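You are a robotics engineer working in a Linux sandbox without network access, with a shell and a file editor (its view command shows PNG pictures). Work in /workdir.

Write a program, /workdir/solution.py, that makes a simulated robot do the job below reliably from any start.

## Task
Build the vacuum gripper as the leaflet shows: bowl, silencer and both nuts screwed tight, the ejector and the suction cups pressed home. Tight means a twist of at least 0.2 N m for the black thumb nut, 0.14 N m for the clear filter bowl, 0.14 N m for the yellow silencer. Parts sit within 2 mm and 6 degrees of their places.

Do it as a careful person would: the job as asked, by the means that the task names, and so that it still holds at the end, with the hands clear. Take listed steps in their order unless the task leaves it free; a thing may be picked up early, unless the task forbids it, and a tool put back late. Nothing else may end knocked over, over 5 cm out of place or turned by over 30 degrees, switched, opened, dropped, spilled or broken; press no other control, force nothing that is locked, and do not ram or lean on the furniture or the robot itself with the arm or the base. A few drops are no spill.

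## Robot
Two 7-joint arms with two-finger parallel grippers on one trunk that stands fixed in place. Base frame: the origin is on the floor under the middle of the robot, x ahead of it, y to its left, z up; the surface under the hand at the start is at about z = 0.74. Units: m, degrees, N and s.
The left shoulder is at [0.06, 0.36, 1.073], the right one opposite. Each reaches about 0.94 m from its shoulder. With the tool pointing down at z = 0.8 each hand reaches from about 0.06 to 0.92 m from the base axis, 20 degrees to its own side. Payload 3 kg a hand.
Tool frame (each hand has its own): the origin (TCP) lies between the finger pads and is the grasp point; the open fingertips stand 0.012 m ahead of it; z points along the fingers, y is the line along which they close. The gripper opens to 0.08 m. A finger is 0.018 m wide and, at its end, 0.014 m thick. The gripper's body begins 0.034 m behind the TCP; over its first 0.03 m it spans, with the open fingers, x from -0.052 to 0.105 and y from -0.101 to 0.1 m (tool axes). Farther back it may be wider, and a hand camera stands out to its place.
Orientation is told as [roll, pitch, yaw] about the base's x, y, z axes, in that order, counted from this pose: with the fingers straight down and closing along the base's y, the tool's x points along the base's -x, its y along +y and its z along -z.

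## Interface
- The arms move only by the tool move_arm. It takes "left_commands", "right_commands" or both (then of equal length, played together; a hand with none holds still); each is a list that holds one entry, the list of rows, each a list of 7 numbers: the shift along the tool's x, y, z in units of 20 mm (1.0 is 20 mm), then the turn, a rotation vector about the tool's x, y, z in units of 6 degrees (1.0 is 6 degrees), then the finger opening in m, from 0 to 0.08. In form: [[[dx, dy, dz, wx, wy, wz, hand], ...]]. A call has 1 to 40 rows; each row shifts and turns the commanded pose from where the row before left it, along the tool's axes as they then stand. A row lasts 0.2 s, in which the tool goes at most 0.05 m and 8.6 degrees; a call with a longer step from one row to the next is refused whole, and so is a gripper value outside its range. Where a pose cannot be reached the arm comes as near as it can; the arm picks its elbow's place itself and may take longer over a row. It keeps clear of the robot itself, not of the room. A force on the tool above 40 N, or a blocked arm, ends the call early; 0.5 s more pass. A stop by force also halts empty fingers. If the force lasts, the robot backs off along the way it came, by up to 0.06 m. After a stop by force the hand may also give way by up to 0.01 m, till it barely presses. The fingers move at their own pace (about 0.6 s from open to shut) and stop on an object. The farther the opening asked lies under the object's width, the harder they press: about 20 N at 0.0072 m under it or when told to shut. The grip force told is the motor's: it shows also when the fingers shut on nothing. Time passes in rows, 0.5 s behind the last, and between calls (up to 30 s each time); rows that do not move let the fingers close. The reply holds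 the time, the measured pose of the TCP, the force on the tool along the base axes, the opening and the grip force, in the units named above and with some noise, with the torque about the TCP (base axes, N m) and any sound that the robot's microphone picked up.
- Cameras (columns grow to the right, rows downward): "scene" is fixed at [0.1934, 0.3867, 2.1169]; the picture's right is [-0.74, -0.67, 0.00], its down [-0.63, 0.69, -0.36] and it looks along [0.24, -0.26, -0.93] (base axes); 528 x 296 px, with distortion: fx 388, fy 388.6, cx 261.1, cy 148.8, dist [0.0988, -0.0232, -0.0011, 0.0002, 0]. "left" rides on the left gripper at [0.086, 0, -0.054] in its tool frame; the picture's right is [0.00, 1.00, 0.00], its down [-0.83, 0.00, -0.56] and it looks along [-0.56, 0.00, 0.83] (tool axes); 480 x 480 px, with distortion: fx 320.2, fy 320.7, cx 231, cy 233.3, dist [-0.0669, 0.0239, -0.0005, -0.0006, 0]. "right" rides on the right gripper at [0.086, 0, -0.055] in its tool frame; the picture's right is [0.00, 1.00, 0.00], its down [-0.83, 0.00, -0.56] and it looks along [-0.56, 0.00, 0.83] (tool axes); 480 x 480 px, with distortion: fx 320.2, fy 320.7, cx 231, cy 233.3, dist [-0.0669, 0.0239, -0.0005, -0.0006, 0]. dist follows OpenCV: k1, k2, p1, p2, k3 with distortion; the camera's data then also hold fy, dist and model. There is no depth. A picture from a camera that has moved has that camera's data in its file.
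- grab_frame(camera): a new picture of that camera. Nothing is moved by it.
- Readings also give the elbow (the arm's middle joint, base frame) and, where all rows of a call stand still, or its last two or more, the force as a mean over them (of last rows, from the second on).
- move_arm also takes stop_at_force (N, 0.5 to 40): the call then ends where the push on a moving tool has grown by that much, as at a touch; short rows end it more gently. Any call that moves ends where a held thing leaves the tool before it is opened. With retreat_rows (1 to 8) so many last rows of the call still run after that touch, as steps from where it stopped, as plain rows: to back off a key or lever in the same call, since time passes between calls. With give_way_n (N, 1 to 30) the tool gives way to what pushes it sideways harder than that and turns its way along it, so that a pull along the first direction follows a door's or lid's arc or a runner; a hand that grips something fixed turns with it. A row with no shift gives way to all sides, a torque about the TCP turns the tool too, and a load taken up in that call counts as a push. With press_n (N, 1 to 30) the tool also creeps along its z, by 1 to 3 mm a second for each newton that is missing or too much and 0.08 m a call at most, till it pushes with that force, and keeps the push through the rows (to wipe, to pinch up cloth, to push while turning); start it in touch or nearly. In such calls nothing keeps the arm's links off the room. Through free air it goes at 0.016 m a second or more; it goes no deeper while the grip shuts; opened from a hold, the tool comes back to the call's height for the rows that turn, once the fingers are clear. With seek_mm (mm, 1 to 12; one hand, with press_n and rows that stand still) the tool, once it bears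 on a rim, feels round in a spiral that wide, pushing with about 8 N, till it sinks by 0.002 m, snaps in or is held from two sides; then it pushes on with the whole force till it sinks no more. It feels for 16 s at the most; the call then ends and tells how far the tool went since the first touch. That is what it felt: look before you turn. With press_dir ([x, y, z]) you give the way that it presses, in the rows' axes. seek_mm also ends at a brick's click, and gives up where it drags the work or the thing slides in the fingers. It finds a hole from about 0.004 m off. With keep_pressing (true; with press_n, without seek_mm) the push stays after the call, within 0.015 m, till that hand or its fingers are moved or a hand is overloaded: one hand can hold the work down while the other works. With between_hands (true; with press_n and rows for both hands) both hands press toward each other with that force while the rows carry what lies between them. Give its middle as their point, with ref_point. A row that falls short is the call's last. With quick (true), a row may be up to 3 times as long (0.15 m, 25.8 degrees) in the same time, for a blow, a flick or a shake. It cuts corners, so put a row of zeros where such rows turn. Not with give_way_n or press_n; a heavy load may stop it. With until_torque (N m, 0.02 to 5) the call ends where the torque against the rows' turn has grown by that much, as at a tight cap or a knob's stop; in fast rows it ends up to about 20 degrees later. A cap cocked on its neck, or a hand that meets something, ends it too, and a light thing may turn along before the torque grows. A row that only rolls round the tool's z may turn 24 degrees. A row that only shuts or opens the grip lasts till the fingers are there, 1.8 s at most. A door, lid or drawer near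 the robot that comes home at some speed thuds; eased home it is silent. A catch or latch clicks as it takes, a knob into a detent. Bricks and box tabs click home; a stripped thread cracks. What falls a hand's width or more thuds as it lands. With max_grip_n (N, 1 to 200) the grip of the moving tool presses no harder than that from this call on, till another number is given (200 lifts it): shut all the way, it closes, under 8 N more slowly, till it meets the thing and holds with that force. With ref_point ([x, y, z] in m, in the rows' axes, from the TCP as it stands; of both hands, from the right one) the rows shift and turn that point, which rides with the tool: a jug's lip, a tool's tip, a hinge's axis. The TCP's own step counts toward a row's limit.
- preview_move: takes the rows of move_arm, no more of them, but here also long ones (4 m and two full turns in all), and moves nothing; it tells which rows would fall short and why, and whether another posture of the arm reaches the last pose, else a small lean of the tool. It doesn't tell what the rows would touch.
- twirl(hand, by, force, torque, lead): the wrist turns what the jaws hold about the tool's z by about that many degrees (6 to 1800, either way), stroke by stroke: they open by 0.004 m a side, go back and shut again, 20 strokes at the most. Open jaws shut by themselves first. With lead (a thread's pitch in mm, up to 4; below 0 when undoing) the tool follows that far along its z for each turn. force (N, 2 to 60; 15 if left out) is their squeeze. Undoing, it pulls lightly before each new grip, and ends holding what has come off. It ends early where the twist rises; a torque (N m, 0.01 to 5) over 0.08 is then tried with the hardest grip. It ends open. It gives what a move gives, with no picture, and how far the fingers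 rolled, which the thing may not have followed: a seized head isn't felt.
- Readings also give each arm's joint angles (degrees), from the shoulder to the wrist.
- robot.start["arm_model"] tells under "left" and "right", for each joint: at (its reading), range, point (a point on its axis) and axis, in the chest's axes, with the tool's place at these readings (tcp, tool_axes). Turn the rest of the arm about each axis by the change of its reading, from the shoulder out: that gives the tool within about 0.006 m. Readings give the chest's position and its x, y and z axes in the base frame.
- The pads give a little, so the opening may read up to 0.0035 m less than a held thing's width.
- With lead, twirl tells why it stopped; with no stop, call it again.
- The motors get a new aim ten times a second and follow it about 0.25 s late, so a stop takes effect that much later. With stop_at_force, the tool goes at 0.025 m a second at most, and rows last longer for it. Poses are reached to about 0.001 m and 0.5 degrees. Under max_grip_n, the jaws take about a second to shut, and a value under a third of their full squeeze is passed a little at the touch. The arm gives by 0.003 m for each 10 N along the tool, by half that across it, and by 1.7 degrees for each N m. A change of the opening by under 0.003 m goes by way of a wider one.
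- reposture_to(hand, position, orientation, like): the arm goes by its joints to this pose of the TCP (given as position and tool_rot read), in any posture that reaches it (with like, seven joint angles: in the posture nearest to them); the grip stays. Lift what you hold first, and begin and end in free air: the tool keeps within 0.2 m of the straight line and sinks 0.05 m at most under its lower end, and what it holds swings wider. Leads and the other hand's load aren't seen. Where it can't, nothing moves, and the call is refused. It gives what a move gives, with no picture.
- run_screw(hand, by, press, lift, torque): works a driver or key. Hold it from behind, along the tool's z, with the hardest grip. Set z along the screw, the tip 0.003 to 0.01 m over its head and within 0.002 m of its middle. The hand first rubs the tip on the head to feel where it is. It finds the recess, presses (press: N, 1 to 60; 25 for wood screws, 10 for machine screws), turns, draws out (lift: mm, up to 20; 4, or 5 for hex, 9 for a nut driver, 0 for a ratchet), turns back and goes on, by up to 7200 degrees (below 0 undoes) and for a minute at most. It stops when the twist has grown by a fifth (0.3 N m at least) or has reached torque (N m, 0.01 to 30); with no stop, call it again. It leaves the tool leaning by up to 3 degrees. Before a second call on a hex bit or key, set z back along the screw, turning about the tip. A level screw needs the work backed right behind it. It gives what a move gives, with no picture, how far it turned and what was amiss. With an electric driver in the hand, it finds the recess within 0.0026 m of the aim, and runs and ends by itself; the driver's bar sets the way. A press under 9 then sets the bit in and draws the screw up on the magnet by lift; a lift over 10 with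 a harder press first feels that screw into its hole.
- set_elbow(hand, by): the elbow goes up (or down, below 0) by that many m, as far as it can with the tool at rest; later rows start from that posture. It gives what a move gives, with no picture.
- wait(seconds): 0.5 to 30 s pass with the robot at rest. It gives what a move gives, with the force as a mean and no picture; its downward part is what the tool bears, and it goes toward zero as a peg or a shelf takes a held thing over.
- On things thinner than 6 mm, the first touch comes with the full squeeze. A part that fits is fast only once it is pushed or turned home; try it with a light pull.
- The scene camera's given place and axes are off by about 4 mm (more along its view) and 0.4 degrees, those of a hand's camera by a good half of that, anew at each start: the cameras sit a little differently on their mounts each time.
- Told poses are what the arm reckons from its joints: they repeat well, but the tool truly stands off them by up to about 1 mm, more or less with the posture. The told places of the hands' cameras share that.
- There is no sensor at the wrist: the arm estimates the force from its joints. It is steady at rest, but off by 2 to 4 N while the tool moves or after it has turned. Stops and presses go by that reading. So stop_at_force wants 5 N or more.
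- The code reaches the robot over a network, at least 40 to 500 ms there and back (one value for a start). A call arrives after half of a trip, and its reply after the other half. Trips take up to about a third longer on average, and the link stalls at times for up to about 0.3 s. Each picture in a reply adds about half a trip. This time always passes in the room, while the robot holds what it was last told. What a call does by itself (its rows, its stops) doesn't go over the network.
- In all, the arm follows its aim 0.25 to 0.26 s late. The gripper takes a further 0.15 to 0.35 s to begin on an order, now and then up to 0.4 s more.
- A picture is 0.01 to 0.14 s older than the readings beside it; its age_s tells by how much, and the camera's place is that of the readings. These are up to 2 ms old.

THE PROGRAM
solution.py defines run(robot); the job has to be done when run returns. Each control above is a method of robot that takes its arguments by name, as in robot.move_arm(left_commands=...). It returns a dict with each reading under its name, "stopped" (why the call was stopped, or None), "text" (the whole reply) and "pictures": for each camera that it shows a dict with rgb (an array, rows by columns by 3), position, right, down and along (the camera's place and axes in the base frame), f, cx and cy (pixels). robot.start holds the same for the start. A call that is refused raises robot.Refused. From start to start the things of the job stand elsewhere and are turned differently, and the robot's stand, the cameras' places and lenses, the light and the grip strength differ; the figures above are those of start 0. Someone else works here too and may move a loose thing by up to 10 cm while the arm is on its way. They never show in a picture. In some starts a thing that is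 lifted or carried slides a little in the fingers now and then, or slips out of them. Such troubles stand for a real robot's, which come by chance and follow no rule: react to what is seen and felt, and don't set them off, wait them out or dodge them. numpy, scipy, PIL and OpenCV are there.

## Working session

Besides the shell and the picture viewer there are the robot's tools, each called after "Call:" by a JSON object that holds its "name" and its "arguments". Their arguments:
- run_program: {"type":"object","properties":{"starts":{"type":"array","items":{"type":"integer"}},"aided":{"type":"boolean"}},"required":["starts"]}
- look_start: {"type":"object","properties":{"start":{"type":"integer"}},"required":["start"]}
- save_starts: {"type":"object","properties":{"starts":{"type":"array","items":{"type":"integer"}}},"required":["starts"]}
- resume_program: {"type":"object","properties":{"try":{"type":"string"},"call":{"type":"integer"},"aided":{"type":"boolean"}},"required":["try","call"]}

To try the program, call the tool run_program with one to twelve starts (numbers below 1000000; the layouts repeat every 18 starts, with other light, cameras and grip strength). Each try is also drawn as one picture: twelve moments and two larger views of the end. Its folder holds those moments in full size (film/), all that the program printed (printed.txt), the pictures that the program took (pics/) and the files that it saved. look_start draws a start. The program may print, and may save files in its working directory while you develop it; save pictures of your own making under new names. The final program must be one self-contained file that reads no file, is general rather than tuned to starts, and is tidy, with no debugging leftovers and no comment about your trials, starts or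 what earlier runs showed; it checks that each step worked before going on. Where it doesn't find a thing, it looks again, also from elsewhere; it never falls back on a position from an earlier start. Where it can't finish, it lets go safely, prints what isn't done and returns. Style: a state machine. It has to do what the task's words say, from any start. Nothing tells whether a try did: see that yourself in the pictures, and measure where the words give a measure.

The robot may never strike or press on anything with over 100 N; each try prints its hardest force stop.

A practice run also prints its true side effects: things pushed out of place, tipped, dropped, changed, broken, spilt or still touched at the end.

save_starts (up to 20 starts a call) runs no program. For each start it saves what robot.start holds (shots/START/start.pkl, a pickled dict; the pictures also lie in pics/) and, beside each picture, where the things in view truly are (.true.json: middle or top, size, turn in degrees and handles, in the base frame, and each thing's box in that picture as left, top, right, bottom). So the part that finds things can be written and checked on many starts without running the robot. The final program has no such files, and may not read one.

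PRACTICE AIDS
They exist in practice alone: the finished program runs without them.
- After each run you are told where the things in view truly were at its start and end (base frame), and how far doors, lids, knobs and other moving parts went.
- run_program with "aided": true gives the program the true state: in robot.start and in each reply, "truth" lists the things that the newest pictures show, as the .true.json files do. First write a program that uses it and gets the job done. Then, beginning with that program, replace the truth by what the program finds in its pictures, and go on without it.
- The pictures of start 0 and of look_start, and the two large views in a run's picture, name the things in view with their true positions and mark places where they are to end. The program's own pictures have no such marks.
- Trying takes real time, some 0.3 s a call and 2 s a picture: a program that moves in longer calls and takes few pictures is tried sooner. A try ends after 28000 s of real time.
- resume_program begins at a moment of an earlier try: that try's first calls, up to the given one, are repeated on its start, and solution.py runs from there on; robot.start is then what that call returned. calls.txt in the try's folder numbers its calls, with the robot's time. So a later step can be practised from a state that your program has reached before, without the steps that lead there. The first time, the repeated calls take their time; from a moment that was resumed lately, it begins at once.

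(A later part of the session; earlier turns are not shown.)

View /workdir/runs/002_start1/pics/000_scene.png

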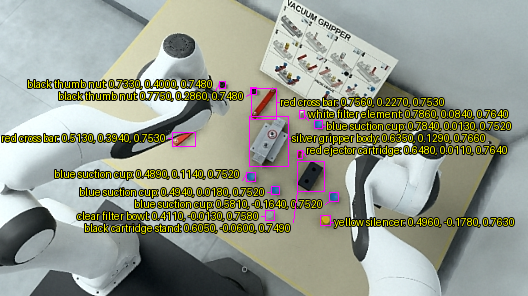

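```bash
cd /workdir; mkdir -p dev view; cat > dev/mont.py <<'E'
import cv2, numpy as np, sys
def mont(ims, cols, out, scale=1.0):
    ims=[cv2.imread(i) if isinstance(i,str) else i for i in ims]
    h=max(i.shape[0] for i in ims); w=max(i.shape[1] for i in ims)
    rows=(len(ims)+cols-1)//cols
    M=np.zeros((rows*h,cols*w,3),np.uint8)
    for k,i in enumerate(ims):
        M[(k//cols)*h:(k//cols)*h+i.shape[0],(k%cols)*w:(k%cols)*w+i.shape[1]]=i
    if scale!=1: M=cv2.resize(M,None,fx=scale,fy=scale,interpolation=cv2.INTER_CUBIC if scale>1 else cv2.INTER_AREA)
    cv2.imwrite(out,M)
if __name__=='__main__':
    mont(sys.argv[4:],int(sys.argv[2]),sys.argv[1],float(sys.argv[3]))
E
python3 dev/mont.py view/a.png 3 1 $(for i in $(seq 0 17); do echo shots/$i/pics/000_scene.png; done)
python3 dev/mont.py view/b.png 4 1 $(for i in $(seq 0 5); do echo shots/$i/pics/000_right.png shots/$i/pics/000_left.png; done)
python3 - <<'E'
import json
for s in range(18):
    d=json.load(open(f'/workdir/shots/{s}/pics/000_scene.true.json'))
    print(s, json.load(open(f'/workdir/shots/{s}/pics/000_scene.json'))['position'])
    for t in d['things']: print('   ',t['name'],t['centre'],t['size'],t['yaw'],t['tilt'],t['foot_top_z'], {k:v for k,v in t.items() if k not in('name','centre','size','yaw','tilt','foot_top_z','box')})
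E
```

```text
0 [0.1934, 0.3867, 2.1169]
    silver gripper body [0.589, 0.185, 0.766] [0.184, 0.096, 0.053] -89.0 0 [0.74, 0.793] {}
    red cross bar [0.542, 0.331, 0.753] [0.02, 0.14, 0.027] 78.0 0 [0.74, 0.767] {}
    red cross bar [0.679, 0.443, 0.753] [0.02, 0.14, 0.027] -176.0 0 [0.74, 0.767] {}
    white filter element [0.485, 0.147, 0.764] [0.012, 0.012, 0.048] 67.0 0 [0.74, 0.788] {}
    black thumb nut [0.606, 0.461, 0.748] [0.025, 0.025, 0.016] 112.0 0 [0.74, 0.756] {}
    blue suction cup [0.508, -0.289, 0.752] [0.03, 0.03, 0.024] 179.0 0 [0.74, 0.764] {}
    blue suction cup [0.696, 0.26, 0.752] [0.03, 0.03, 0.024] -85.0 0 [0.74, 0.764] {}
    blue suction cup [0.747, -0.082, 0.752] [0.03, 0.03, 0.024] 41.0 0 [0.74, 0.764] {}
    blue suction cup [0.557, -0.127, 0.752] [0.03, 0.03, 0.024] -106.0 0 [0.74, 0.764] {}
    red ejector cartridge [0.463, -0.108, 0.764] [0.012, 0.012, 0.048] 88.0 0 [0.74, 0.788] {}
    clear filter bowl [0.503, -0.104, 0.758] [0.026, 0.026, 0.036] -110.0 0 [0.74, 0.776] {}
    yellow silencer [0.69, -0.124, 0.763] [0.026, 0.026, 0.046] -147.0 0 [0.74, 0.786] {}
    black cartridge stand [0.555, -0.01, 0.749] [0.05, 0.096, 0.018] -90.0 0 [0.74, 0.758] {}
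    leaflet [0.881, 0.168, 0.873] [0.42, 0.193, 0.265] -92.0 0 [0.74, 1.005] {}
1 [0.2362, -0.0901, 2.0741]
    silver gripper body [0.635, 0.129, 0.766] [0.184, 0.096, 0.053] 3.0 0 [0.74, 0.793] {}
    red cross bar [0.756, 0.227, 0.753] [0.02, 0.14, 0.027] -93.0 0 [0.74, 0.767] {}
    red cross bar [0.513, 0.394, 0.753] [0.02, 0.14, 0.027] 74.0 0 [0.74, 0.767] {}
    white filter element [0.786, 0.084, 0.764] [0.012, 0.012, 0.048] 85.0 0 [0.74, 0.788] {}
    black thumb nut [0.775, 0.286, 0.748] [0.025, 0.025, 0.016] 32.0 0 [0.74, 0.756] {}
    black thumb nut [0.733, 0.4, 0.748] [0.025, 0.025, 0.016] -91.0 0 [0.74, 0.756] {}
    blue suction cup [0.489, 0.114, 0.752] [0.03, 0.03, 0.024] 147.0 0 [0.74, 0.764] {}
    blue suction cup [0.784, 0.013, 0.752] [0.03, 0.03, 0.024] 123.0 0 [0.74, 0.764] {}
    blue suction cup [0.494, 0.018, 0.752] [0.03, 0.03, 0.024] 107.0 0 [0.74, 0.764] {}
    blue suction cup [0.581, -0.164, 0.752] [0.03, 0.03, 0.024] -161.0 0 [0.74, 0.764] {}
    red ejector cartridge [0.648, 0.011, 0.764] [0.012, 0.012, 0.048] 79.0 0 [0.74, 0.788] {}
    clear filter bowl [0.411, -0.013, 0.758] [0.026, 0.026, 0.036] 45.0 0 [0.74, 0.776] {}
    yellow silencer [0.496, -0.178, 0.763] [0.026, 0.026, 0.046] -173.0 0 [0.74, 0.786] {}
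    black cartridge stand [0.605, -0.06, 0.749] [0.05, 0.096, 0.018] -90.0 0 [0.74, 0.758] {}
2 [0.151, 0.0744, 2.1576]
    silver gripper body [0.619, 0.185, 0.766] [0.184, 0.096, 0.053] 105.0 0 [0.74, 0.793] {}
    red cross bar [0.677, 0.388, 0.753] [0.02, 0.14, 0.027] -82.0 0 [0.74, 0.767] {}
    red cross bar [0.506, 0.446, 0.753] [0.02, 0.14, 0.027] 122.0 0 [0.74, 0.767] {}
    white filter element [0.505, 0.139, 0.764] [0.012, 0.012, 0.048] -74.0 0 [0.74, 0.788] {}
    black thumb nut [0.727, 0.19, 0.748] [0.025, 0.025, 0.016] -55.0 0 [0.74, 0.756] {}
    black thumb nut [0.615, 0.511, 0.748] [0.025, 0.025, 0.016] -97.0 0 [0.74, 0.756] {}
    blue suction cup [0.72, -0.208, 0.752] [0.03, 0.03, 0.024] -73.0 0 [0.74, 0.764] {}
    blue suction cup [0.622, -0.19, 0.752] [0.03, 0.03, 0.024] -36.0 0 [0.74, 0.764] {}
    blue suction cup [0.798, -0.163, 0.752] [0.03, 0.03, 0.024] 96.0 0 [0.74, 0.764] {}
    blue suction cup [0.427, -0.032, 0.752] [0.03, 0.03, 0.024] -62.0 0 [0.74, 0.764] {}
    red ejector cartridge [0.574, 0.018, 0.764] [0.012, 0.012, 0.048] -170.0 0 [0.74, 0.788] {}
    clear filter bowl [0.425, -0.154, 0.758] [0.026, 0.026, 0.036] 134.0 0 [0.74, 0.776] {}
    yellow silencer [0.692, -0.015, 0.763] [0.026, 0.026, 0.046] -98.0 0 [0.74, 0.786] {}
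    black cartridge stand [0.555, -0.06, 0.749] [0.05, 0.096, 0.018] -90.0 0 [0.74, 0.758] {}
    leaflet [0.884, 0.109, 0.873] [0.42, 0.193, 0.265] -83.0 0 [0.74, 1.005] {}
3 [0.3238, -0.0753, 1.7841]
    silver gripper body [0.573, 0.159, 0.766] [0.184, 0.096, 0.053] -97.0 0 [0.74, 0.793] {}
    red cross bar [0.706, 0.228, 0.753] [0.02, 0.14, 0.027] -146.0 0 [0.74, 0.767] {}
    red cross bar [0.591, 0.394, 0.753] [0.02, 0.14, 0.027] -142.0 0 [0.74, 0.767] {}
    white filter element [0.476, -0.023, 0.764] [0.012, 0.012, 0.048] -41.0 0 [0.74, 0.788] {}
    black thumb nut [0.349, 0.302, 0.748] [0.025, 0.025, 0.016] 142.0 0 [0.74, 0.756] {}
    black thumb nut [0.608, 0.034, 0.748] [0.025, 0.025, 0.016] -89.0 0 [0.74, 0.756] {}
    blue suction cup [0.433, 0.239, 0.752] [0.03, 0.03, 0.024] 12.0 0 [0.74, 0.764] {}
    blue suction cup [0.648, -0.053, 0.752] [0.03, 0.03, 0.024] 82.0 0 [0.74, 0.764] {}
    blue suction cup [0.49, 0.027, 0.752] [0.03, 0.03, 0.024] 99.0 0 [0.74, 0.764] {}
    blue suction cup [0.514, -0.195, 0.752] [0.03, 0.03, 0.024] 47.0 0 [0.74, 0.764] {}
    red ejector cartridge [0.579, -0.307, 0.764] [0.012, 0.012, 0.048] -128.0 0 [0.74, 0.788] {}
    clear filter bowl [0.357, -0.116, 0.758] [0.026, 0.026, 0.036] -19.0 0 [0.74, 0.776] {}
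    yellow silencer [0.721, 0.113, 0.763] [0.026, 0.026, 0.046] 172.0 0 [0.74, 0.786] {}
    black cartridge stand [0.555, -0.06, 0.749] [0.05, 0.096, 0.018] -90.0 0 [0.74, 0.758] {}
    leaflet [0.892, 0.191, 0.873] [0.42, 0.193, 0.265] -93.0 0 [0.74, 1.005] {}
4 [0.2198, 0.0025, 1.7742]
    silver gripper body [0.412, 0.127, 0.766] [0.184, 0.096, 0.053] 117.0 0 [0.74, 0.793] {}
    red cross bar [0.589, 0.103, 0.753] [0.02, 0.14, 0.027] -85.0 0 [0.74, 0.767] {}
    red cross bar [0.676, 0.46, 0.753] [0.02, 0.14, 0.027] -114.0 0 [0.74, 0.767] {}
    white filter element [0.74, 0.006, 0.764] [0.012, 0.012, 0.048] 48.0 0 [0.74, 0.788] {}
    black thumb nut [0.593, 0.215, 0.748] [0.025, 0.025, 0.016] 107.0 0 [0.74, 0.756] {}
    black thumb nut [0.765, 0.153, 0.748] [0.025, 0.025, 0.016] 15.0 0 [0.74, 0.756] {}
    blue suction cup [0.584, 0.036, 0.752] [0.03, 0.03, 0.024] 138.0 0 [0.74, 0.764] {}
    blue suction cup [0.736, -0.155, 0.752] [0.03, 0.03, 0.024] 1.0 0 [0.74, 0.764] {}
    blue suction cup [0.504, -0.278, 0.752] [0.03, 0.03, 0.024] -53.0 0 [0.74, 0.764] {}
    blue suction cup [0.636, 0.03, 0.752] [0.03, 0.03, 0.024] -94.0 0 [0.74, 0.764] {}
    red ejector cartridge [0.676, -0.016, 0.764] [0.012, 0.012, 0.048] -138.0 0 [0.74, 0.788] {}
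    clear filter bowl [0.633, 0.279, 0.758] [0.026, 0.026, 0.036] -126.0 0 [0.74, 0.776] {}
    yellow silencer [0.595, -0.194, 0.763] [0.026, 0.026, 0.046] -57.0 0 [0.74, 0.786] {}
    black cartridge stand [0.555, -0.06, 0.749] [0.05, 0.096, 0.018] -90.0 0 [0.74, 0.758] {}
5 [0.5193, 0.049, 1.8279]
    silver gripper body [0.825, 0.224, 0.766] [0.184, 0.096, 0.053] -136.0 0 [0.74, 0.793] {}
    red cross bar [0.613, 0.342, 0.753] [0.02, 0.14, 0.027] -52.0 0 [0.74, 0.767] {}
    red cross bar [0.673, 0.162, 0.753] [0.02, 0.14, 0.027] -9.0 0 [0.74, 0.767] {}
    white filter element [0.653, -0.169, 0.764] [0.012, 0.012, 0.048] -18.0 0 [0.74, 0.788] {}
    black thumb nut [0.779, 0.455, 0.748] [0.025, 0.025, 0.016] -117.0 0 [0.74, 0.756] {}
    black thumb nut [0.732, 0.406, 0.748] [0.025, 0.025, 0.016] -99.0 0 [0.74, 0.756] {}
    blue suction cup [0.616, -0.053, 0.752] [0.03, 0.03, 0.024] -147.0 0 [0.74, 0.764] {}
    blue suction cup [0.74, -0.185, 0.752] [0.03, 0.03, 0.024] 107.0 0 [0.74, 0.764] {}
    blue suction cup [0.575, -0.133, 0.752] [0.03, 0.03, 0.024] 11.0 0 [0.74, 0.764] {}
    blue suction cup [0.783, -0.257, 0.752] [0.03, 0.03, 0.024] -154.0 0 [0.74, 0.764] {}
    red ejector cartridge [0.894, -0.266, 0.764] [0.012, 0.012, 0.048] -91.0 0 [0.74, 0.788] {}
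    clear filter bowl [0.731, -0.026, 0.758] [0.026, 0.026, 0.036] -92.0 0 [0.74, 0.776] {}
    yellow silencer [0.819, -0.004, 0.763] [0.026, 0.026, 0.046] 27.0 0 [0.74, 0.786] {}
    black cartridge stand [0.705, -0.11, 0.749] [0.05, 0.096, 0.018] -90.0 0 [0.74, 0.758] {}
6 [0.1843, -0.0383, 1.7632]
    silver gripper body [0.608, 0.142, 0.766] [0.184, 0.096, 0.053] 91.0 0 [0.74, 0.793] {}
    red cross bar [0.549, 0.342, 0.753] [0.02, 0.14, 0.027] -74.0 0 [0.74, 0.767] {}
    red cross bar [0.697, 0.38, 0.753] [0.02, 0.14, 0.027] 33.0 0 [0.74, 0.767] {}
    white filter element [0.514, -0.194, 0.764] [0.012, 0.012, 0.048] -9.0 0 [0.74, 0.788] {}
    black thumb nut [0.48, 0.446, 0.748] [0.025, 0.025, 0.016] 178.0 0 [0.74, 0.756] {}
    black thumb nut [0.69, 0.145, 0.748] [0.025, 0.025, 0.016] -26.0 0 [0.74, 0.756] {}
    blue suction cup [0.611, -0.238, 0.752] [0.03, 0.03, 0.024] -162.0 0 [0.74, 0.764] {}
    blue suction cup [0.699, -0.003, 0.752] [0.03, 0.03, 0.024] -120.0 0 [0.74, 0.764] {}
    blue suction cup [0.466, 0.103, 0.752] [0.03, 0.03, 0.024] 162.0 0 [0.74, 0.764] {}
    blue suction cup [0.437, -0.007, 0.752] [0.03, 0.03, 0.024] -157.0 0 [0.74, 0.764] {}
    red ejector cartridge [0.734, 0.252, 0.764] [0.012, 0.012, 0.048] 115.0 0 [0.74, 0.788] {}
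    clear filter bowl [0.651, -0.137, 0.758] [0.026, 0.026, 0.036] -150.0 0 [0.74, 0.776] {}
    yellow silencer [0.688, -0.267, 0.763] [0.026, 0.026, 0.046] 119.0 0 [0.74, 0.786] {}
    leaflet [0.884, 0.033, 0.873] [0.42, 0.193, 0.265] -85.0 0 [0.74, 1.005] {}
    black cartridge stand [0.555, -0.06, 0.749] [0.05, 0.096, 0.018] -90.0 0 [0.74, 0.758] {}
7 [0.4741, -0.0172, 1.7284]
    silver gripper body [0.635, 0.188, 0.766] [0.184, 0.096, 0.053] -98.0 0 [0.74, 0.793] {}
    red cross bar [0.449, 0.382, 0.753] [0.02, 0.14, 0.027] -101.0 0 [0.74, 0.767] {}
    red cross bar [0.745, 0.448, 0.753] [0.02, 0.14, 0.027] 39.0 0 [0.74, 0.767] {}
    white filter element [0.535, 0.302, 0.764] [0.012, 0.012, 0.048] 48.0 0 [0.74, 0.788] {}
    black thumb nut [0.618, 0.399, 0.748] [0.025, 0.025, 0.016] 54.0 0 [0.74, 0.756] {}
    black thumb nut [0.552, 0.444, 0.748] [0.025, 0.025, 0.016] -167.0 0 [0.74, 0.756] {}
    blue suction cup [0.525, 0.162, 0.752] [0.03, 0.03, 0.024] -47.0 0 [0.74, 0.764] {}
    blue suction cup [0.813, 0.155, 0.752] [0.03, 0.03, 0.024] -160.0 0 [0.74, 0.764] {}
    blue suction cup [0.799, -0.031, 0.752] [0.03, 0.03, 0.024] 91.0 0 [0.74, 0.764] {}
    blue suction cup [0.628, -0.069, 0.752] [0.03, 0.03, 0.024] -92.0 0 [0.74, 0.764] {}
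    red ejector cartridge [0.716, 0.323, 0.764] [0.012, 0.012, 0.048] 28.0 0 [0.74, 0.788] {}
    clear filter bowl [0.502, 0.258, 0.758] [0.026, 0.026, 0.036] -44.0 0 [0.74, 0.776] {}
    yellow silencer [0.789, 0.213, 0.763] [0.026, 0.026, 0.046] 73.0 0 [0.74, 0.786] {}
    black cartridge stand [0.605, -0.01, 0.749] [0.05, 0.096, 0.018] -90.0 0 [0.74, 0.758] {}
8 [0.3793, 0.1545, 1.8833]
    silver gripper body [0.735, 0.154, 0.766] [0.184, 0.096, 0.053] 78.0 0 [0.74, 0.793] {}
    red cross bar [0.661, 0.354, 0.753] [0.02, 0.14, 0.027] -176.0 0 [0.74, 0.767] {}
    red cross bar [0.472, 0.341, 0.753] [0.02, 0.14, 0.027] 177.0 0 [0.74, 0.767] {}
    white filter element [0.797, -0.074, 0.764] [0.012, 0.012, 0.048] -170.0 0 [0.74, 0.788] {}
    black thumb nut [0.777, 0.492, 0.748] [0.025, 0.025, 0.016] -29.0 0 [0.74, 0.756] {}
    black thumb nut [0.527, 0.445, 0.748] [0.025, 0.025, 0.016] -28.0 0 [0.74, 0.756] {}
    blue suction cup [0.454, -0.259, 0.752] [0.03, 0.03, 0.024] 99.0 0 [0.74, 0.764] {}
    blue suction cup [0.404, 0.016, 0.752] [0.03, 0.03, 0.024] 67.0 0 [0.74, 0.764] {}
    blue suction cup [0.851, -0.058, 0.752] [0.03, 0.03, 0.024] 49.0 0 [0.74, 0.764] {}
    blue suction cup [0.658, -0.095, 0.752] [0.03, 0.03, 0.024] 20.0 0 [0.74, 0.764] {}
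    red ejector cartridge [0.622, 0.124, 0.764] [0.012, 0.012, 0.048] 28.0 0 [0.74, 0.788] {}
    clear filter bowl [0.57, 0.182, 0.758] [0.026, 0.026, 0.036] -149.0 0 [0.74, 0.776] {}
    yellow silencer [0.619, 0.068, 0.763] [0.026, 0.026, 0.046] 110.0 0 [0.74, 0.786] {}
    black cartridge stand [0.605, -0.01, 0.749] [0.05, 0.096, 0.018] -90.0 0 [0.74, 0.758] {}
9 [0.0861, 0.7563, 1.4447]
    silver gripper body [0.599, 0.138, 0.766] [0.184, 0.096, 0.053] -117.0 0 [0.74, 0.793] {}
    red cross bar [0.517, 0.448, 0.753] [0.02, 0.14, 0.027] 45.0 0 [0.74, 0.767] {}
    red cross bar [0.77, 0.407, 0.753] [0.02, 0.14, 0.027] -12.0 0 [0.74, 0.767] {}
    white filter element [0.755, 0.055, 0.764] [0.012, 0.012, 0.048] 168.0 0 [0.74, 0.788] {}
    black thumb nut [0.635, 0.469, 0.748] [0.025, 0.025, 0.016] -17.0 0 [0.74, 0.756] {}
    black thumb nut [0.661, 0.302, 0.748] [0.025, 0.025, 0.016] -72.0 0 [0.74, 0.756] {}
    blue suction cup [0.435, -0.227, 0.752] [0.03, 0.03, 0.024] -32.0 0 [0.74, 0.764] {}
    blue suction cup [0.377, -0.081, 0.752] [0.03, 0.03, 0.024] -76.0 0 [0.74, 0.764] {}
    blue suction cup [0.58, -0.188, 0.752] [0.03, 0.03, 0.024] -52.0 0 [0.74, 0.764] {}
    blue suction cup [0.658, -0.041, 0.752] [0.03, 0.03, 0.024] 24.0 0 [0.74, 0.764] {}
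    red ejector cartridge [0.426, 0.051, 0.764] [0.012, 0.012, 0.048] -156.0 0 [0.74, 0.788] {}
    clear filter bowl [0.721, 0.236, 0.758] [0.026, 0.026, 0.036] -25.0 0 [0.74, 0.776] {}
    yellow silencer [0.742, -0.209, 0.763] [0.026, 0.026, 0.046] 143.0 0 [0.74, 0.786] {}
    black cartridge stand [0.555, -0.06, 0.749] [0.05, 0.096, 0.018] -90.0 0 [0.74, 0.758] {}
    leaflet [0.892, 0.052, 0.873] [0.42, 0.193, 0.265] -88.0 0 [0.74, 1.005] {}
10 [-0.0426, 1.1956, 1.361]
    silver gripper body [0.628, 0.233, 0.766] [0.184, 0.096, 0.053] 172.0 0 [0.74, 0.793] {}
    red cross bar [0.613, 0.409, 0.753] [0.02, 0.14, 0.027] 25.0 0 [0.74, 0.767] {}
    red cross bar [0.418, 0.38, 0.753] [0.02, 0.14, 0.027] 111.0 0 [0.74, 0.767] {}
    white filter element [0.576, 0.133, 0.764] [0.012, 0.012, 0.048] -91.0 0 [0.74, 0.788] {}
    black thumb nut [0.681, 0.032, 0.748] [0.025, 0.025, 0.016] -92.0 0 [0.74, 0.756] {}
    black thumb nut [0.606, 0.535, 0.748] [0.025, 0.025, 0.016] -18.0 0 [0.74, 0.756] {}
    blue suction cup [0.452, -0.076, 0.752] [0.03, 0.03, 0.024] -160.0 0 [0.74, 0.764] {}
    blue suction cup [0.65, 0.125, 0.752] [0.03, 0.03, 0.024] 55.0 0 [0.74, 0.764] {}
    blue suction cup [0.722, -0.223, 0.752] [0.03, 0.03, 0.024] 69.0 0 [0.74, 0.764] {}
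    blue suction cup [0.606, -0.202, 0.752] [0.03, 0.03, 0.024] 121.0 0 [0.74, 0.764] {}
    red ejector cartridge [0.58, -0.12, 0.764] [0.012, 0.012, 0.048] 80.0 0 [0.74, 0.788] {}
    clear filter bowl [0.654, -0.32, 0.758] [0.026, 0.026, 0.036] 67.0 0 [0.74, 0.776] {}
    yellow silencer [0.695, -0.141, 0.763] [0.026, 0.026, 0.046] 63.0 0 [0.74, 0.786] {}
    black cartridge stand [0.555, -0.06, 0.749] [0.05, 0.096, 0.018] -90.0 0 [0.74, 0.758] {}
11 [-0.0076, 0.2194, 2.1204]
    silver gripper body [0.599, 0.109, 0.766] [0.184, 0.096, 0.053] -82.0 0 [0.74, 0.793] {}
    red cross bar [0.533, 0.301, 0.753] [0.02, 0.14, 0.027] -52.0 0 [0.74, 0.767] {}
    red cross bar [0.414, 0.147, 0.753] [0.02, 0.14, 0.027] 45.0 0 [0.74, 0.767] {}
    white filter element [0.445, 0.008, 0.764] [0.012, 0.012, 0.048] 35.0 0 [0.74, 0.788] {}
    black thumb nut [0.671, 0.359, 0.748] [0.025, 0.025, 0.016] -37.0 0 [0.74, 0.756] {}
    black thumb nut [0.701, 0.508, 0.748] [0.025, 0.025, 0.016] -77.0 0 [0.74, 0.756] {}
    blue suction cup [0.358, -0.143, 0.752] [0.03, 0.03, 0.024] 88.0 0 [0.74, 0.764] {}
    blue suction cup [0.511, -0.249, 0.752] [0.03, 0.03, 0.024] -138.0 0 [0.74, 0.764] {}
    blue suction cup [0.698, -0.077, 0.752] [0.03, 0.03, 0.024] -81.0 0 [0.74, 0.764] {}
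    blue suction cup [0.453, -0.056, 0.752] [0.03, 0.03, 0.024] 109.0 0 [0.74, 0.764] {}
    red ejector cartridge [0.739, -0.064, 0.764] [0.012, 0.012, 0.048] -179.0 0 [0.74, 0.788] {}
    clear filter bowl [0.648, -0.146, 0.758] [0.026, 0.026, 0.036] -59.0 0 [0.74, 0.776] {}
    yellow silencer [0.499, -0.131, 0.763] [0.026, 0.026, 0.046] 100.0 0 [0.74, 0.786] {}
    black cartridge stand [0.555, -0.06, 0.749] [0.05, 0.096, 0.018] -90.0 0 [0.74, 0.758] {}
    leaflet [0.908, 0.142, 0.873] [0.42, 0.193, 0.265] -88.0 0 [0.74, 1.005] {}
12 [0.3129, -0.0051, 1.8061]
    silver gripper body [0.619, 0.036, 0.766] [0.184, 0.096, 0.053] -84.0 0 [0.74, 0.793] {}
    red cross bar [0.638, 0.18, 0.753] [0.02, 0.14, 0.027] 101.0 0 [0.74, 0.767] {}
    red cross bar [0.445, 0.303, 0.753] [0.02, 0.14, 0.027] 67.0 0 [0.74, 0.767] {}
    white filter element [0.713, -0.213, 0.764] [0.012, 0.012, 0.048] 15.0 0 [0.74, 0.788] {}
    black thumb nut [0.709, 0.366, 0.748] [0.025, 0.025, 0.016] 6.0 0 [0.74, 0.756] {}
    black thumb nut [0.51, 0.07, 0.748] [0.025, 0.025, 0.016] -10.0 0 [0.74, 0.756] {}
    blue suction cup [0.429, 0.136, 0.752] [0.03, 0.03, 0.024] -66.0 0 [0.74, 0.764] {}
    blue suction cup [0.466, 0.008, 0.752] [0.03, 0.03, 0.024] 42.0 0 [0.74, 0.764] {}
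    blue suction cup [0.545, -0.177, 0.752] [0.03, 0.03, 0.024] -85.0 0 [0.74, 0.764] {}
    blue suction cup [0.464, -0.081, 0.752] [0.03, 0.03, 0.024] 10.0 0 [0.74, 0.764] {}
    red ejector cartridge [0.703, 0.02, 0.764] [0.012, 0.012, 0.048] 105.0 0 [0.74, 0.788] {}
    clear filter bowl [0.644, -0.327, 0.758] [0.026, 0.026, 0.036] 36.0 0 [0.74, 0.776] {}
    yellow silencer [0.503, -0.304, 0.763] [0.026, 0.026, 0.046] 146.0 0 [0.74, 0.786] {}
    black cartridge stand [0.555, -0.11, 0.749] [0.05, 0.096, 0.018] -90.0 0 [0.74, 0.758] {}
    leaflet [0.884, 0.023, 0.873] [0.42, 0.193, 0.265] -82.0 0 [0.74, 1.005] {}
13 [0.3136, 0.053, 1.7751]
    silver gripper body [0.554, 0.174, 0.766] [0.184, 0.096, 0.053] -150.0 0 [0.74, 0.793] {}
    red cross bar [0.416, 0.335, 0.753] [0.02, 0.14, 0.027] -89.0 0 [0.74, 0.767] {}
    red cross bar [0.684, 0.459, 0.753] [0.02, 0.14, 0.027] 21.0 0 [0.74, 0.767] {}
    white filter element [0.598, -0.155, 0.764] [0.012, 0.012, 0.048] -84.0 0 [0.74, 0.788] {}
    black thumb nut [0.751, 0.171, 0.748] [0.025, 0.025, 0.016] 132.0 0 [0.74, 0.756] {}
    black thumb nut [0.685, 0.309, 0.748] [0.025, 0.025, 0.016] -14.0 0 [0.74, 0.756] {}
    blue suction cup [0.749, 0.008, 0.752] [0.03, 0.03, 0.024] -94.0 0 [0.74, 0.764] {}
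    blue suction cup [0.413, 0.083, 0.752] [0.03, 0.03, 0.024] -108.0 0 [0.74, 0.764] {}
    blue suction cup [0.6, -0.236, 0.752] [0.03, 0.03, 0.024] 127.0 0 [0.74, 0.764] {}
    blue suction cup [0.775, -0.172, 0.752] [0.03, 0.03, 0.024] 103.0 0 [0.74, 0.764] {}
    red ejector cartridge [0.65, -0.037, 0.764] [0.012, 0.012, 0.048] -5.0 0 [0.74, 0.788] {}
    clear filter bowl [0.673, 0.012, 0.758] [0.026, 0.026, 0.036] -70.0 0 [0.74, 0.776] {}
    yellow silencer [0.544, -0.161, 0.763] [0.026, 0.026, 0.046] 87.0 0 [0.74, 0.786] {}
    black cartridge stand [0.555, -0.06, 0.749] [0.05, 0.096, 0.018] -90.0 0 [0.74, 0.758] {}
    leaflet [0.896, 0.111, 0.873] [0.42, 0.193, 0.265] -94.0 0 [0.74, 1.005] {}
14 [0.0473, 0.7728, 1.2009]
    silver gripper body [0.623, 0.136, 0.766] [0.184, 0.096, 0.053] -80.0 0 [0.74, 0.793] {}
    red cross bar [0.543, 0.298, 0.753] [0.02, 0.14, 0.027] -85.0 0 [0.74, 0.767] {}
    red cross bar [0.395, 0.18, 0.753] [0.02, 0.14, 0.027] 99.0 0 [0.74, 0.767] {}
    white filter element [0.746, 0.143, 0.764] [0.012, 0.012, 0.048] -66.0 0 [0.74, 0.788] {}
    black thumb nut [0.706, 0.306, 0.748] [0.025, 0.025, 0.016] 154.0 0 [0.74, 0.756] {}
    black thumb nut [0.663, 0.378, 0.748] [0.025, 0.025, 0.016] 115.0 0 [0.74, 0.756] {}
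    blue suction cup [0.462, -0.182, 0.752] [0.03, 0.03, 0.024] -31.0 0 [0.74, 0.764] {}
    blue suction cup [0.428, 0.12, 0.752] [0.03, 0.03, 0.024] 43.0 0 [0.74, 0.764] {}
    blue suction cup [0.564, -0.176, 0.752] [0.03, 0.03, 0.024] -14.0 0 [0.74, 0.764] {}
    blue suction cup [0.819, -0.091, 0.752] [0.03, 0.03, 0.024] -160.0 0 [0.74, 0.764] {}
    red ejector cartridge [0.525, 0.104, 0.764] [0.012, 0.012, 0.048] -53.0 0 [0.74, 0.788] {}
    clear filter bowl [0.759, -0.031, 0.758] [0.026, 0.026, 0.036] 125.0 0 [0.74, 0.776] {}
    yellow silencer [0.737, 0.226, 0.763] [0.026, 0.026, 0.046] -99.0 0 [0.74, 0.786] {}
    black cartridge stand [0.555, -0.06, 0.749] [0.05, 0.096, 0.018] -90.0 0 [0.74, 0.758] {}
    leaflet [0.898, 0.173, 0.873] [0.42, 0.193, 0.265] -90.0 0 [0.74, 1.005] {}
15 [0.2925, 0.8206, 1.4264]
    silver gripper body [0.446, 0.112, 0.766] [0.184, 0.096, 0.053] -77.0 0 [0.74, 0.793] {}
    red cross bar [0.682, 0.384, 0.753] [0.02, 0.14, 0.027] 56.0 0 [0.74, 0.767] {}
    red cross bar [0.504, 0.365, 0.753] [0.02, 0.14, 0.027] 163.0 0 [0.74, 0.767] {}
    white filter element [0.651, -0.181, 0.764] [0.012, 0.012, 0.048] -146.0 0 [0.74, 0.788] {}
    black thumb nut [0.678, 0.468, 0.748] [0.025, 0.025, 0.016] 47.0 0 [0.74, 0.756] {}
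    black thumb nut [0.642, 0.191, 0.748] [0.025, 0.025, 0.016] 111.0 0 [0.74, 0.756] {}
    blue suction cup [0.703, -0.044, 0.752] [0.03, 0.03, 0.024] -158.0 0 [0.74, 0.764] {}
    blue suction cup [0.406, -0.032, 0.752] [0.03, 0.03, 0.024] 30.0 0 [0.74, 0.764] {}
    blue suction cup [0.457, -0.134, 0.752] [0.03, 0.03, 0.024] 158.0 0 [0.74, 0.764] {}
    blue suction cup [0.707, -0.116, 0.752] [0.03, 0.03, 0.024] 160.0 0 [0.74, 0.764] {}
    red ejector cartridge [0.683, 0.109, 0.764] [0.012, 0.012, 0.048] 91.0 0 [0.74, 0.788] {}
    clear filter bowl [0.488, -0.275, 0.758] [0.026, 0.026, 0.036] 96.0 0 [0.74, 0.776] {}
    yellow silencer [0.588, -0.14, 0.763] [0.026, 0.026, 0.046] 15.0 0 [0.74, 0.786] {}
    leaflet [0.903, 0.114, 0.873] [0.42, 0.193, 0.265] -90.0 0 [0.74, 1.005] {}
    black cartridge stand [0.555, -0.06, 0.749] [0.05, 0.096, 0.018] -90.0 0 [0.74, 0.758] {}
16 [0.031, -0.5361, 1.3588]
    silver gripper body [0.673, 0.263, 0.766] [0.184, 0.096, 0.053] -4.0 0 [0.74, 0.793] {}
    red cross bar [0.653, -0.027, 0.753] [0.02, 0.14, 0.027] -176.0 0 [0.74, 0.767] {}
    red cross bar [0.443, -0.027, 0.753] [0.02, 0.14, 0.027] -158.0 0 [0.74, 0.767] {}
    white filter element [0.639, -0.376, 0.764] [0.012, 0.012, 0.048] 86.0 0 [0.74, 0.788] {}
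    black thumb nut [0.51, 0.165, 0.748] [0.025, 0.025, 0.016] -161.0 0 [0.74, 0.756] {}
    black thumb nut [0.384, 0.258, 0.748] [0.025, 0.025, 0.016] -107.0 0 [0.74, 0.756] {}
    blue suction cup [0.564, -0.268, 0.752] [0.03, 0.03, 0.024] -6.0 0 [0.74, 0.764] {}
    blue suction cup [0.596, -0.056, 0.752] [0.03, 0.03, 0.024] -158.0 0 [0.74, 0.764] {}
    blue suction cup [0.455, -0.213, 0.752] [0.03, 0.03, 0.024] 41.0 0 [0.74, 0.764] {}
    blue suction cup [0.648, -0.142, 0.752] [0.03, 0.03, 0.024] -51.0 0 [0.74, 0.764] {}
    red ejector cartridge [0.537, -0.026, 0.764] [0.012, 0.012, 0.048] 159.0 0 [0.74, 0.788] {}
    clear filter bowl [0.754, -0.132, 0.758] [0.026, 0.026, 0.036] 178.0 0 [0.74, 0.776] {}
    yellow silencer [0.685, -0.318, 0.763] [0.026, 0.026, 0.046] 130.0 0 [0.74, 0.786] {}
    black cartridge stand [0.555, -0.16, 0.749] [0.05, 0.096, 0.018] -90.0 0 [0.74, 0.758] {}
    leaflet [0.894, -0.019, 0.873] [0.42, 0.193, 0.265] -91.0 0 [0.74, 1.005] {}
17 [0.2467, 0.7042, 1.5289]
    silver gripper body [0.587, 0.108, 0.766] [0.184, 0.096, 0.053] -98.0 0 [0.74, 0.793] {}
    red cross bar [0.53, 0.472, 0.753] [0.02, 0.14, 0.027] 82.0 0 [0.74, 0.767] {}
    red cross bar [0.694, 0.314, 0.753] [0.02, 0.14, 0.027] -172.0 0 [0.74, 0.767] {}
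    white filter element [0.46, 0.12, 0.764] [0.012, 0.012, 0.048] 71.0 0 [0.74, 0.788] {}
    black thumb nut [0.383, 0.402, 0.748] [0.025, 0.025, 0.016] 174.0 0 [0.74, 0.756] {}
    black thumb nut [0.57, 0.388, 0.748] [0.025, 0.025, 0.016] 55.0 0 [0.74, 0.756] {}
    blue suction cup [0.464, -0.053, 0.752] [0.03, 0.03, 0.024] -58.0 0 [0.74, 0.764] {}
    blue suction cup [0.417, 0.117, 0.752] [0.03, 0.03, 0.024] -10.0 0 [0.74, 0.764] {}
    blue suction cup [0.669, -0.284, 0.752] [0.03, 0.03, 0.024] -86.0 0 [0.74, 0.764] {}
    blue suction cup [0.526, -0.335, 0.752] [0.03, 0.03, 0.024] 108.0 0 [0.74, 0.764] {}
    red ejector cartridge [0.698, 0.067, 0.764] [0.012, 0.012, 0.048] 69.0 0 [0.74, 0.788] {}
    clear filter bowl [0.684, 0.198, 0.758] [0.026, 0.026, 0.036] 126.0 0 [0.74, 0.776] {}
    yellow silencer [0.656, -0.132, 0.763] [0.026, 0.026, 0.046] 27.0 0 [0.74, 0.786] {}
    leaflet [0.899, 0.113, 0.873] [0.42, 0.193, 0.265] -91.0 0 [0.74, 1.005] {}
    black cartridge stand [0.555, -0.06, 0.749] [0.05, 0.096, 0.018] -90.0 0 [0.74, 0.758] {}
```

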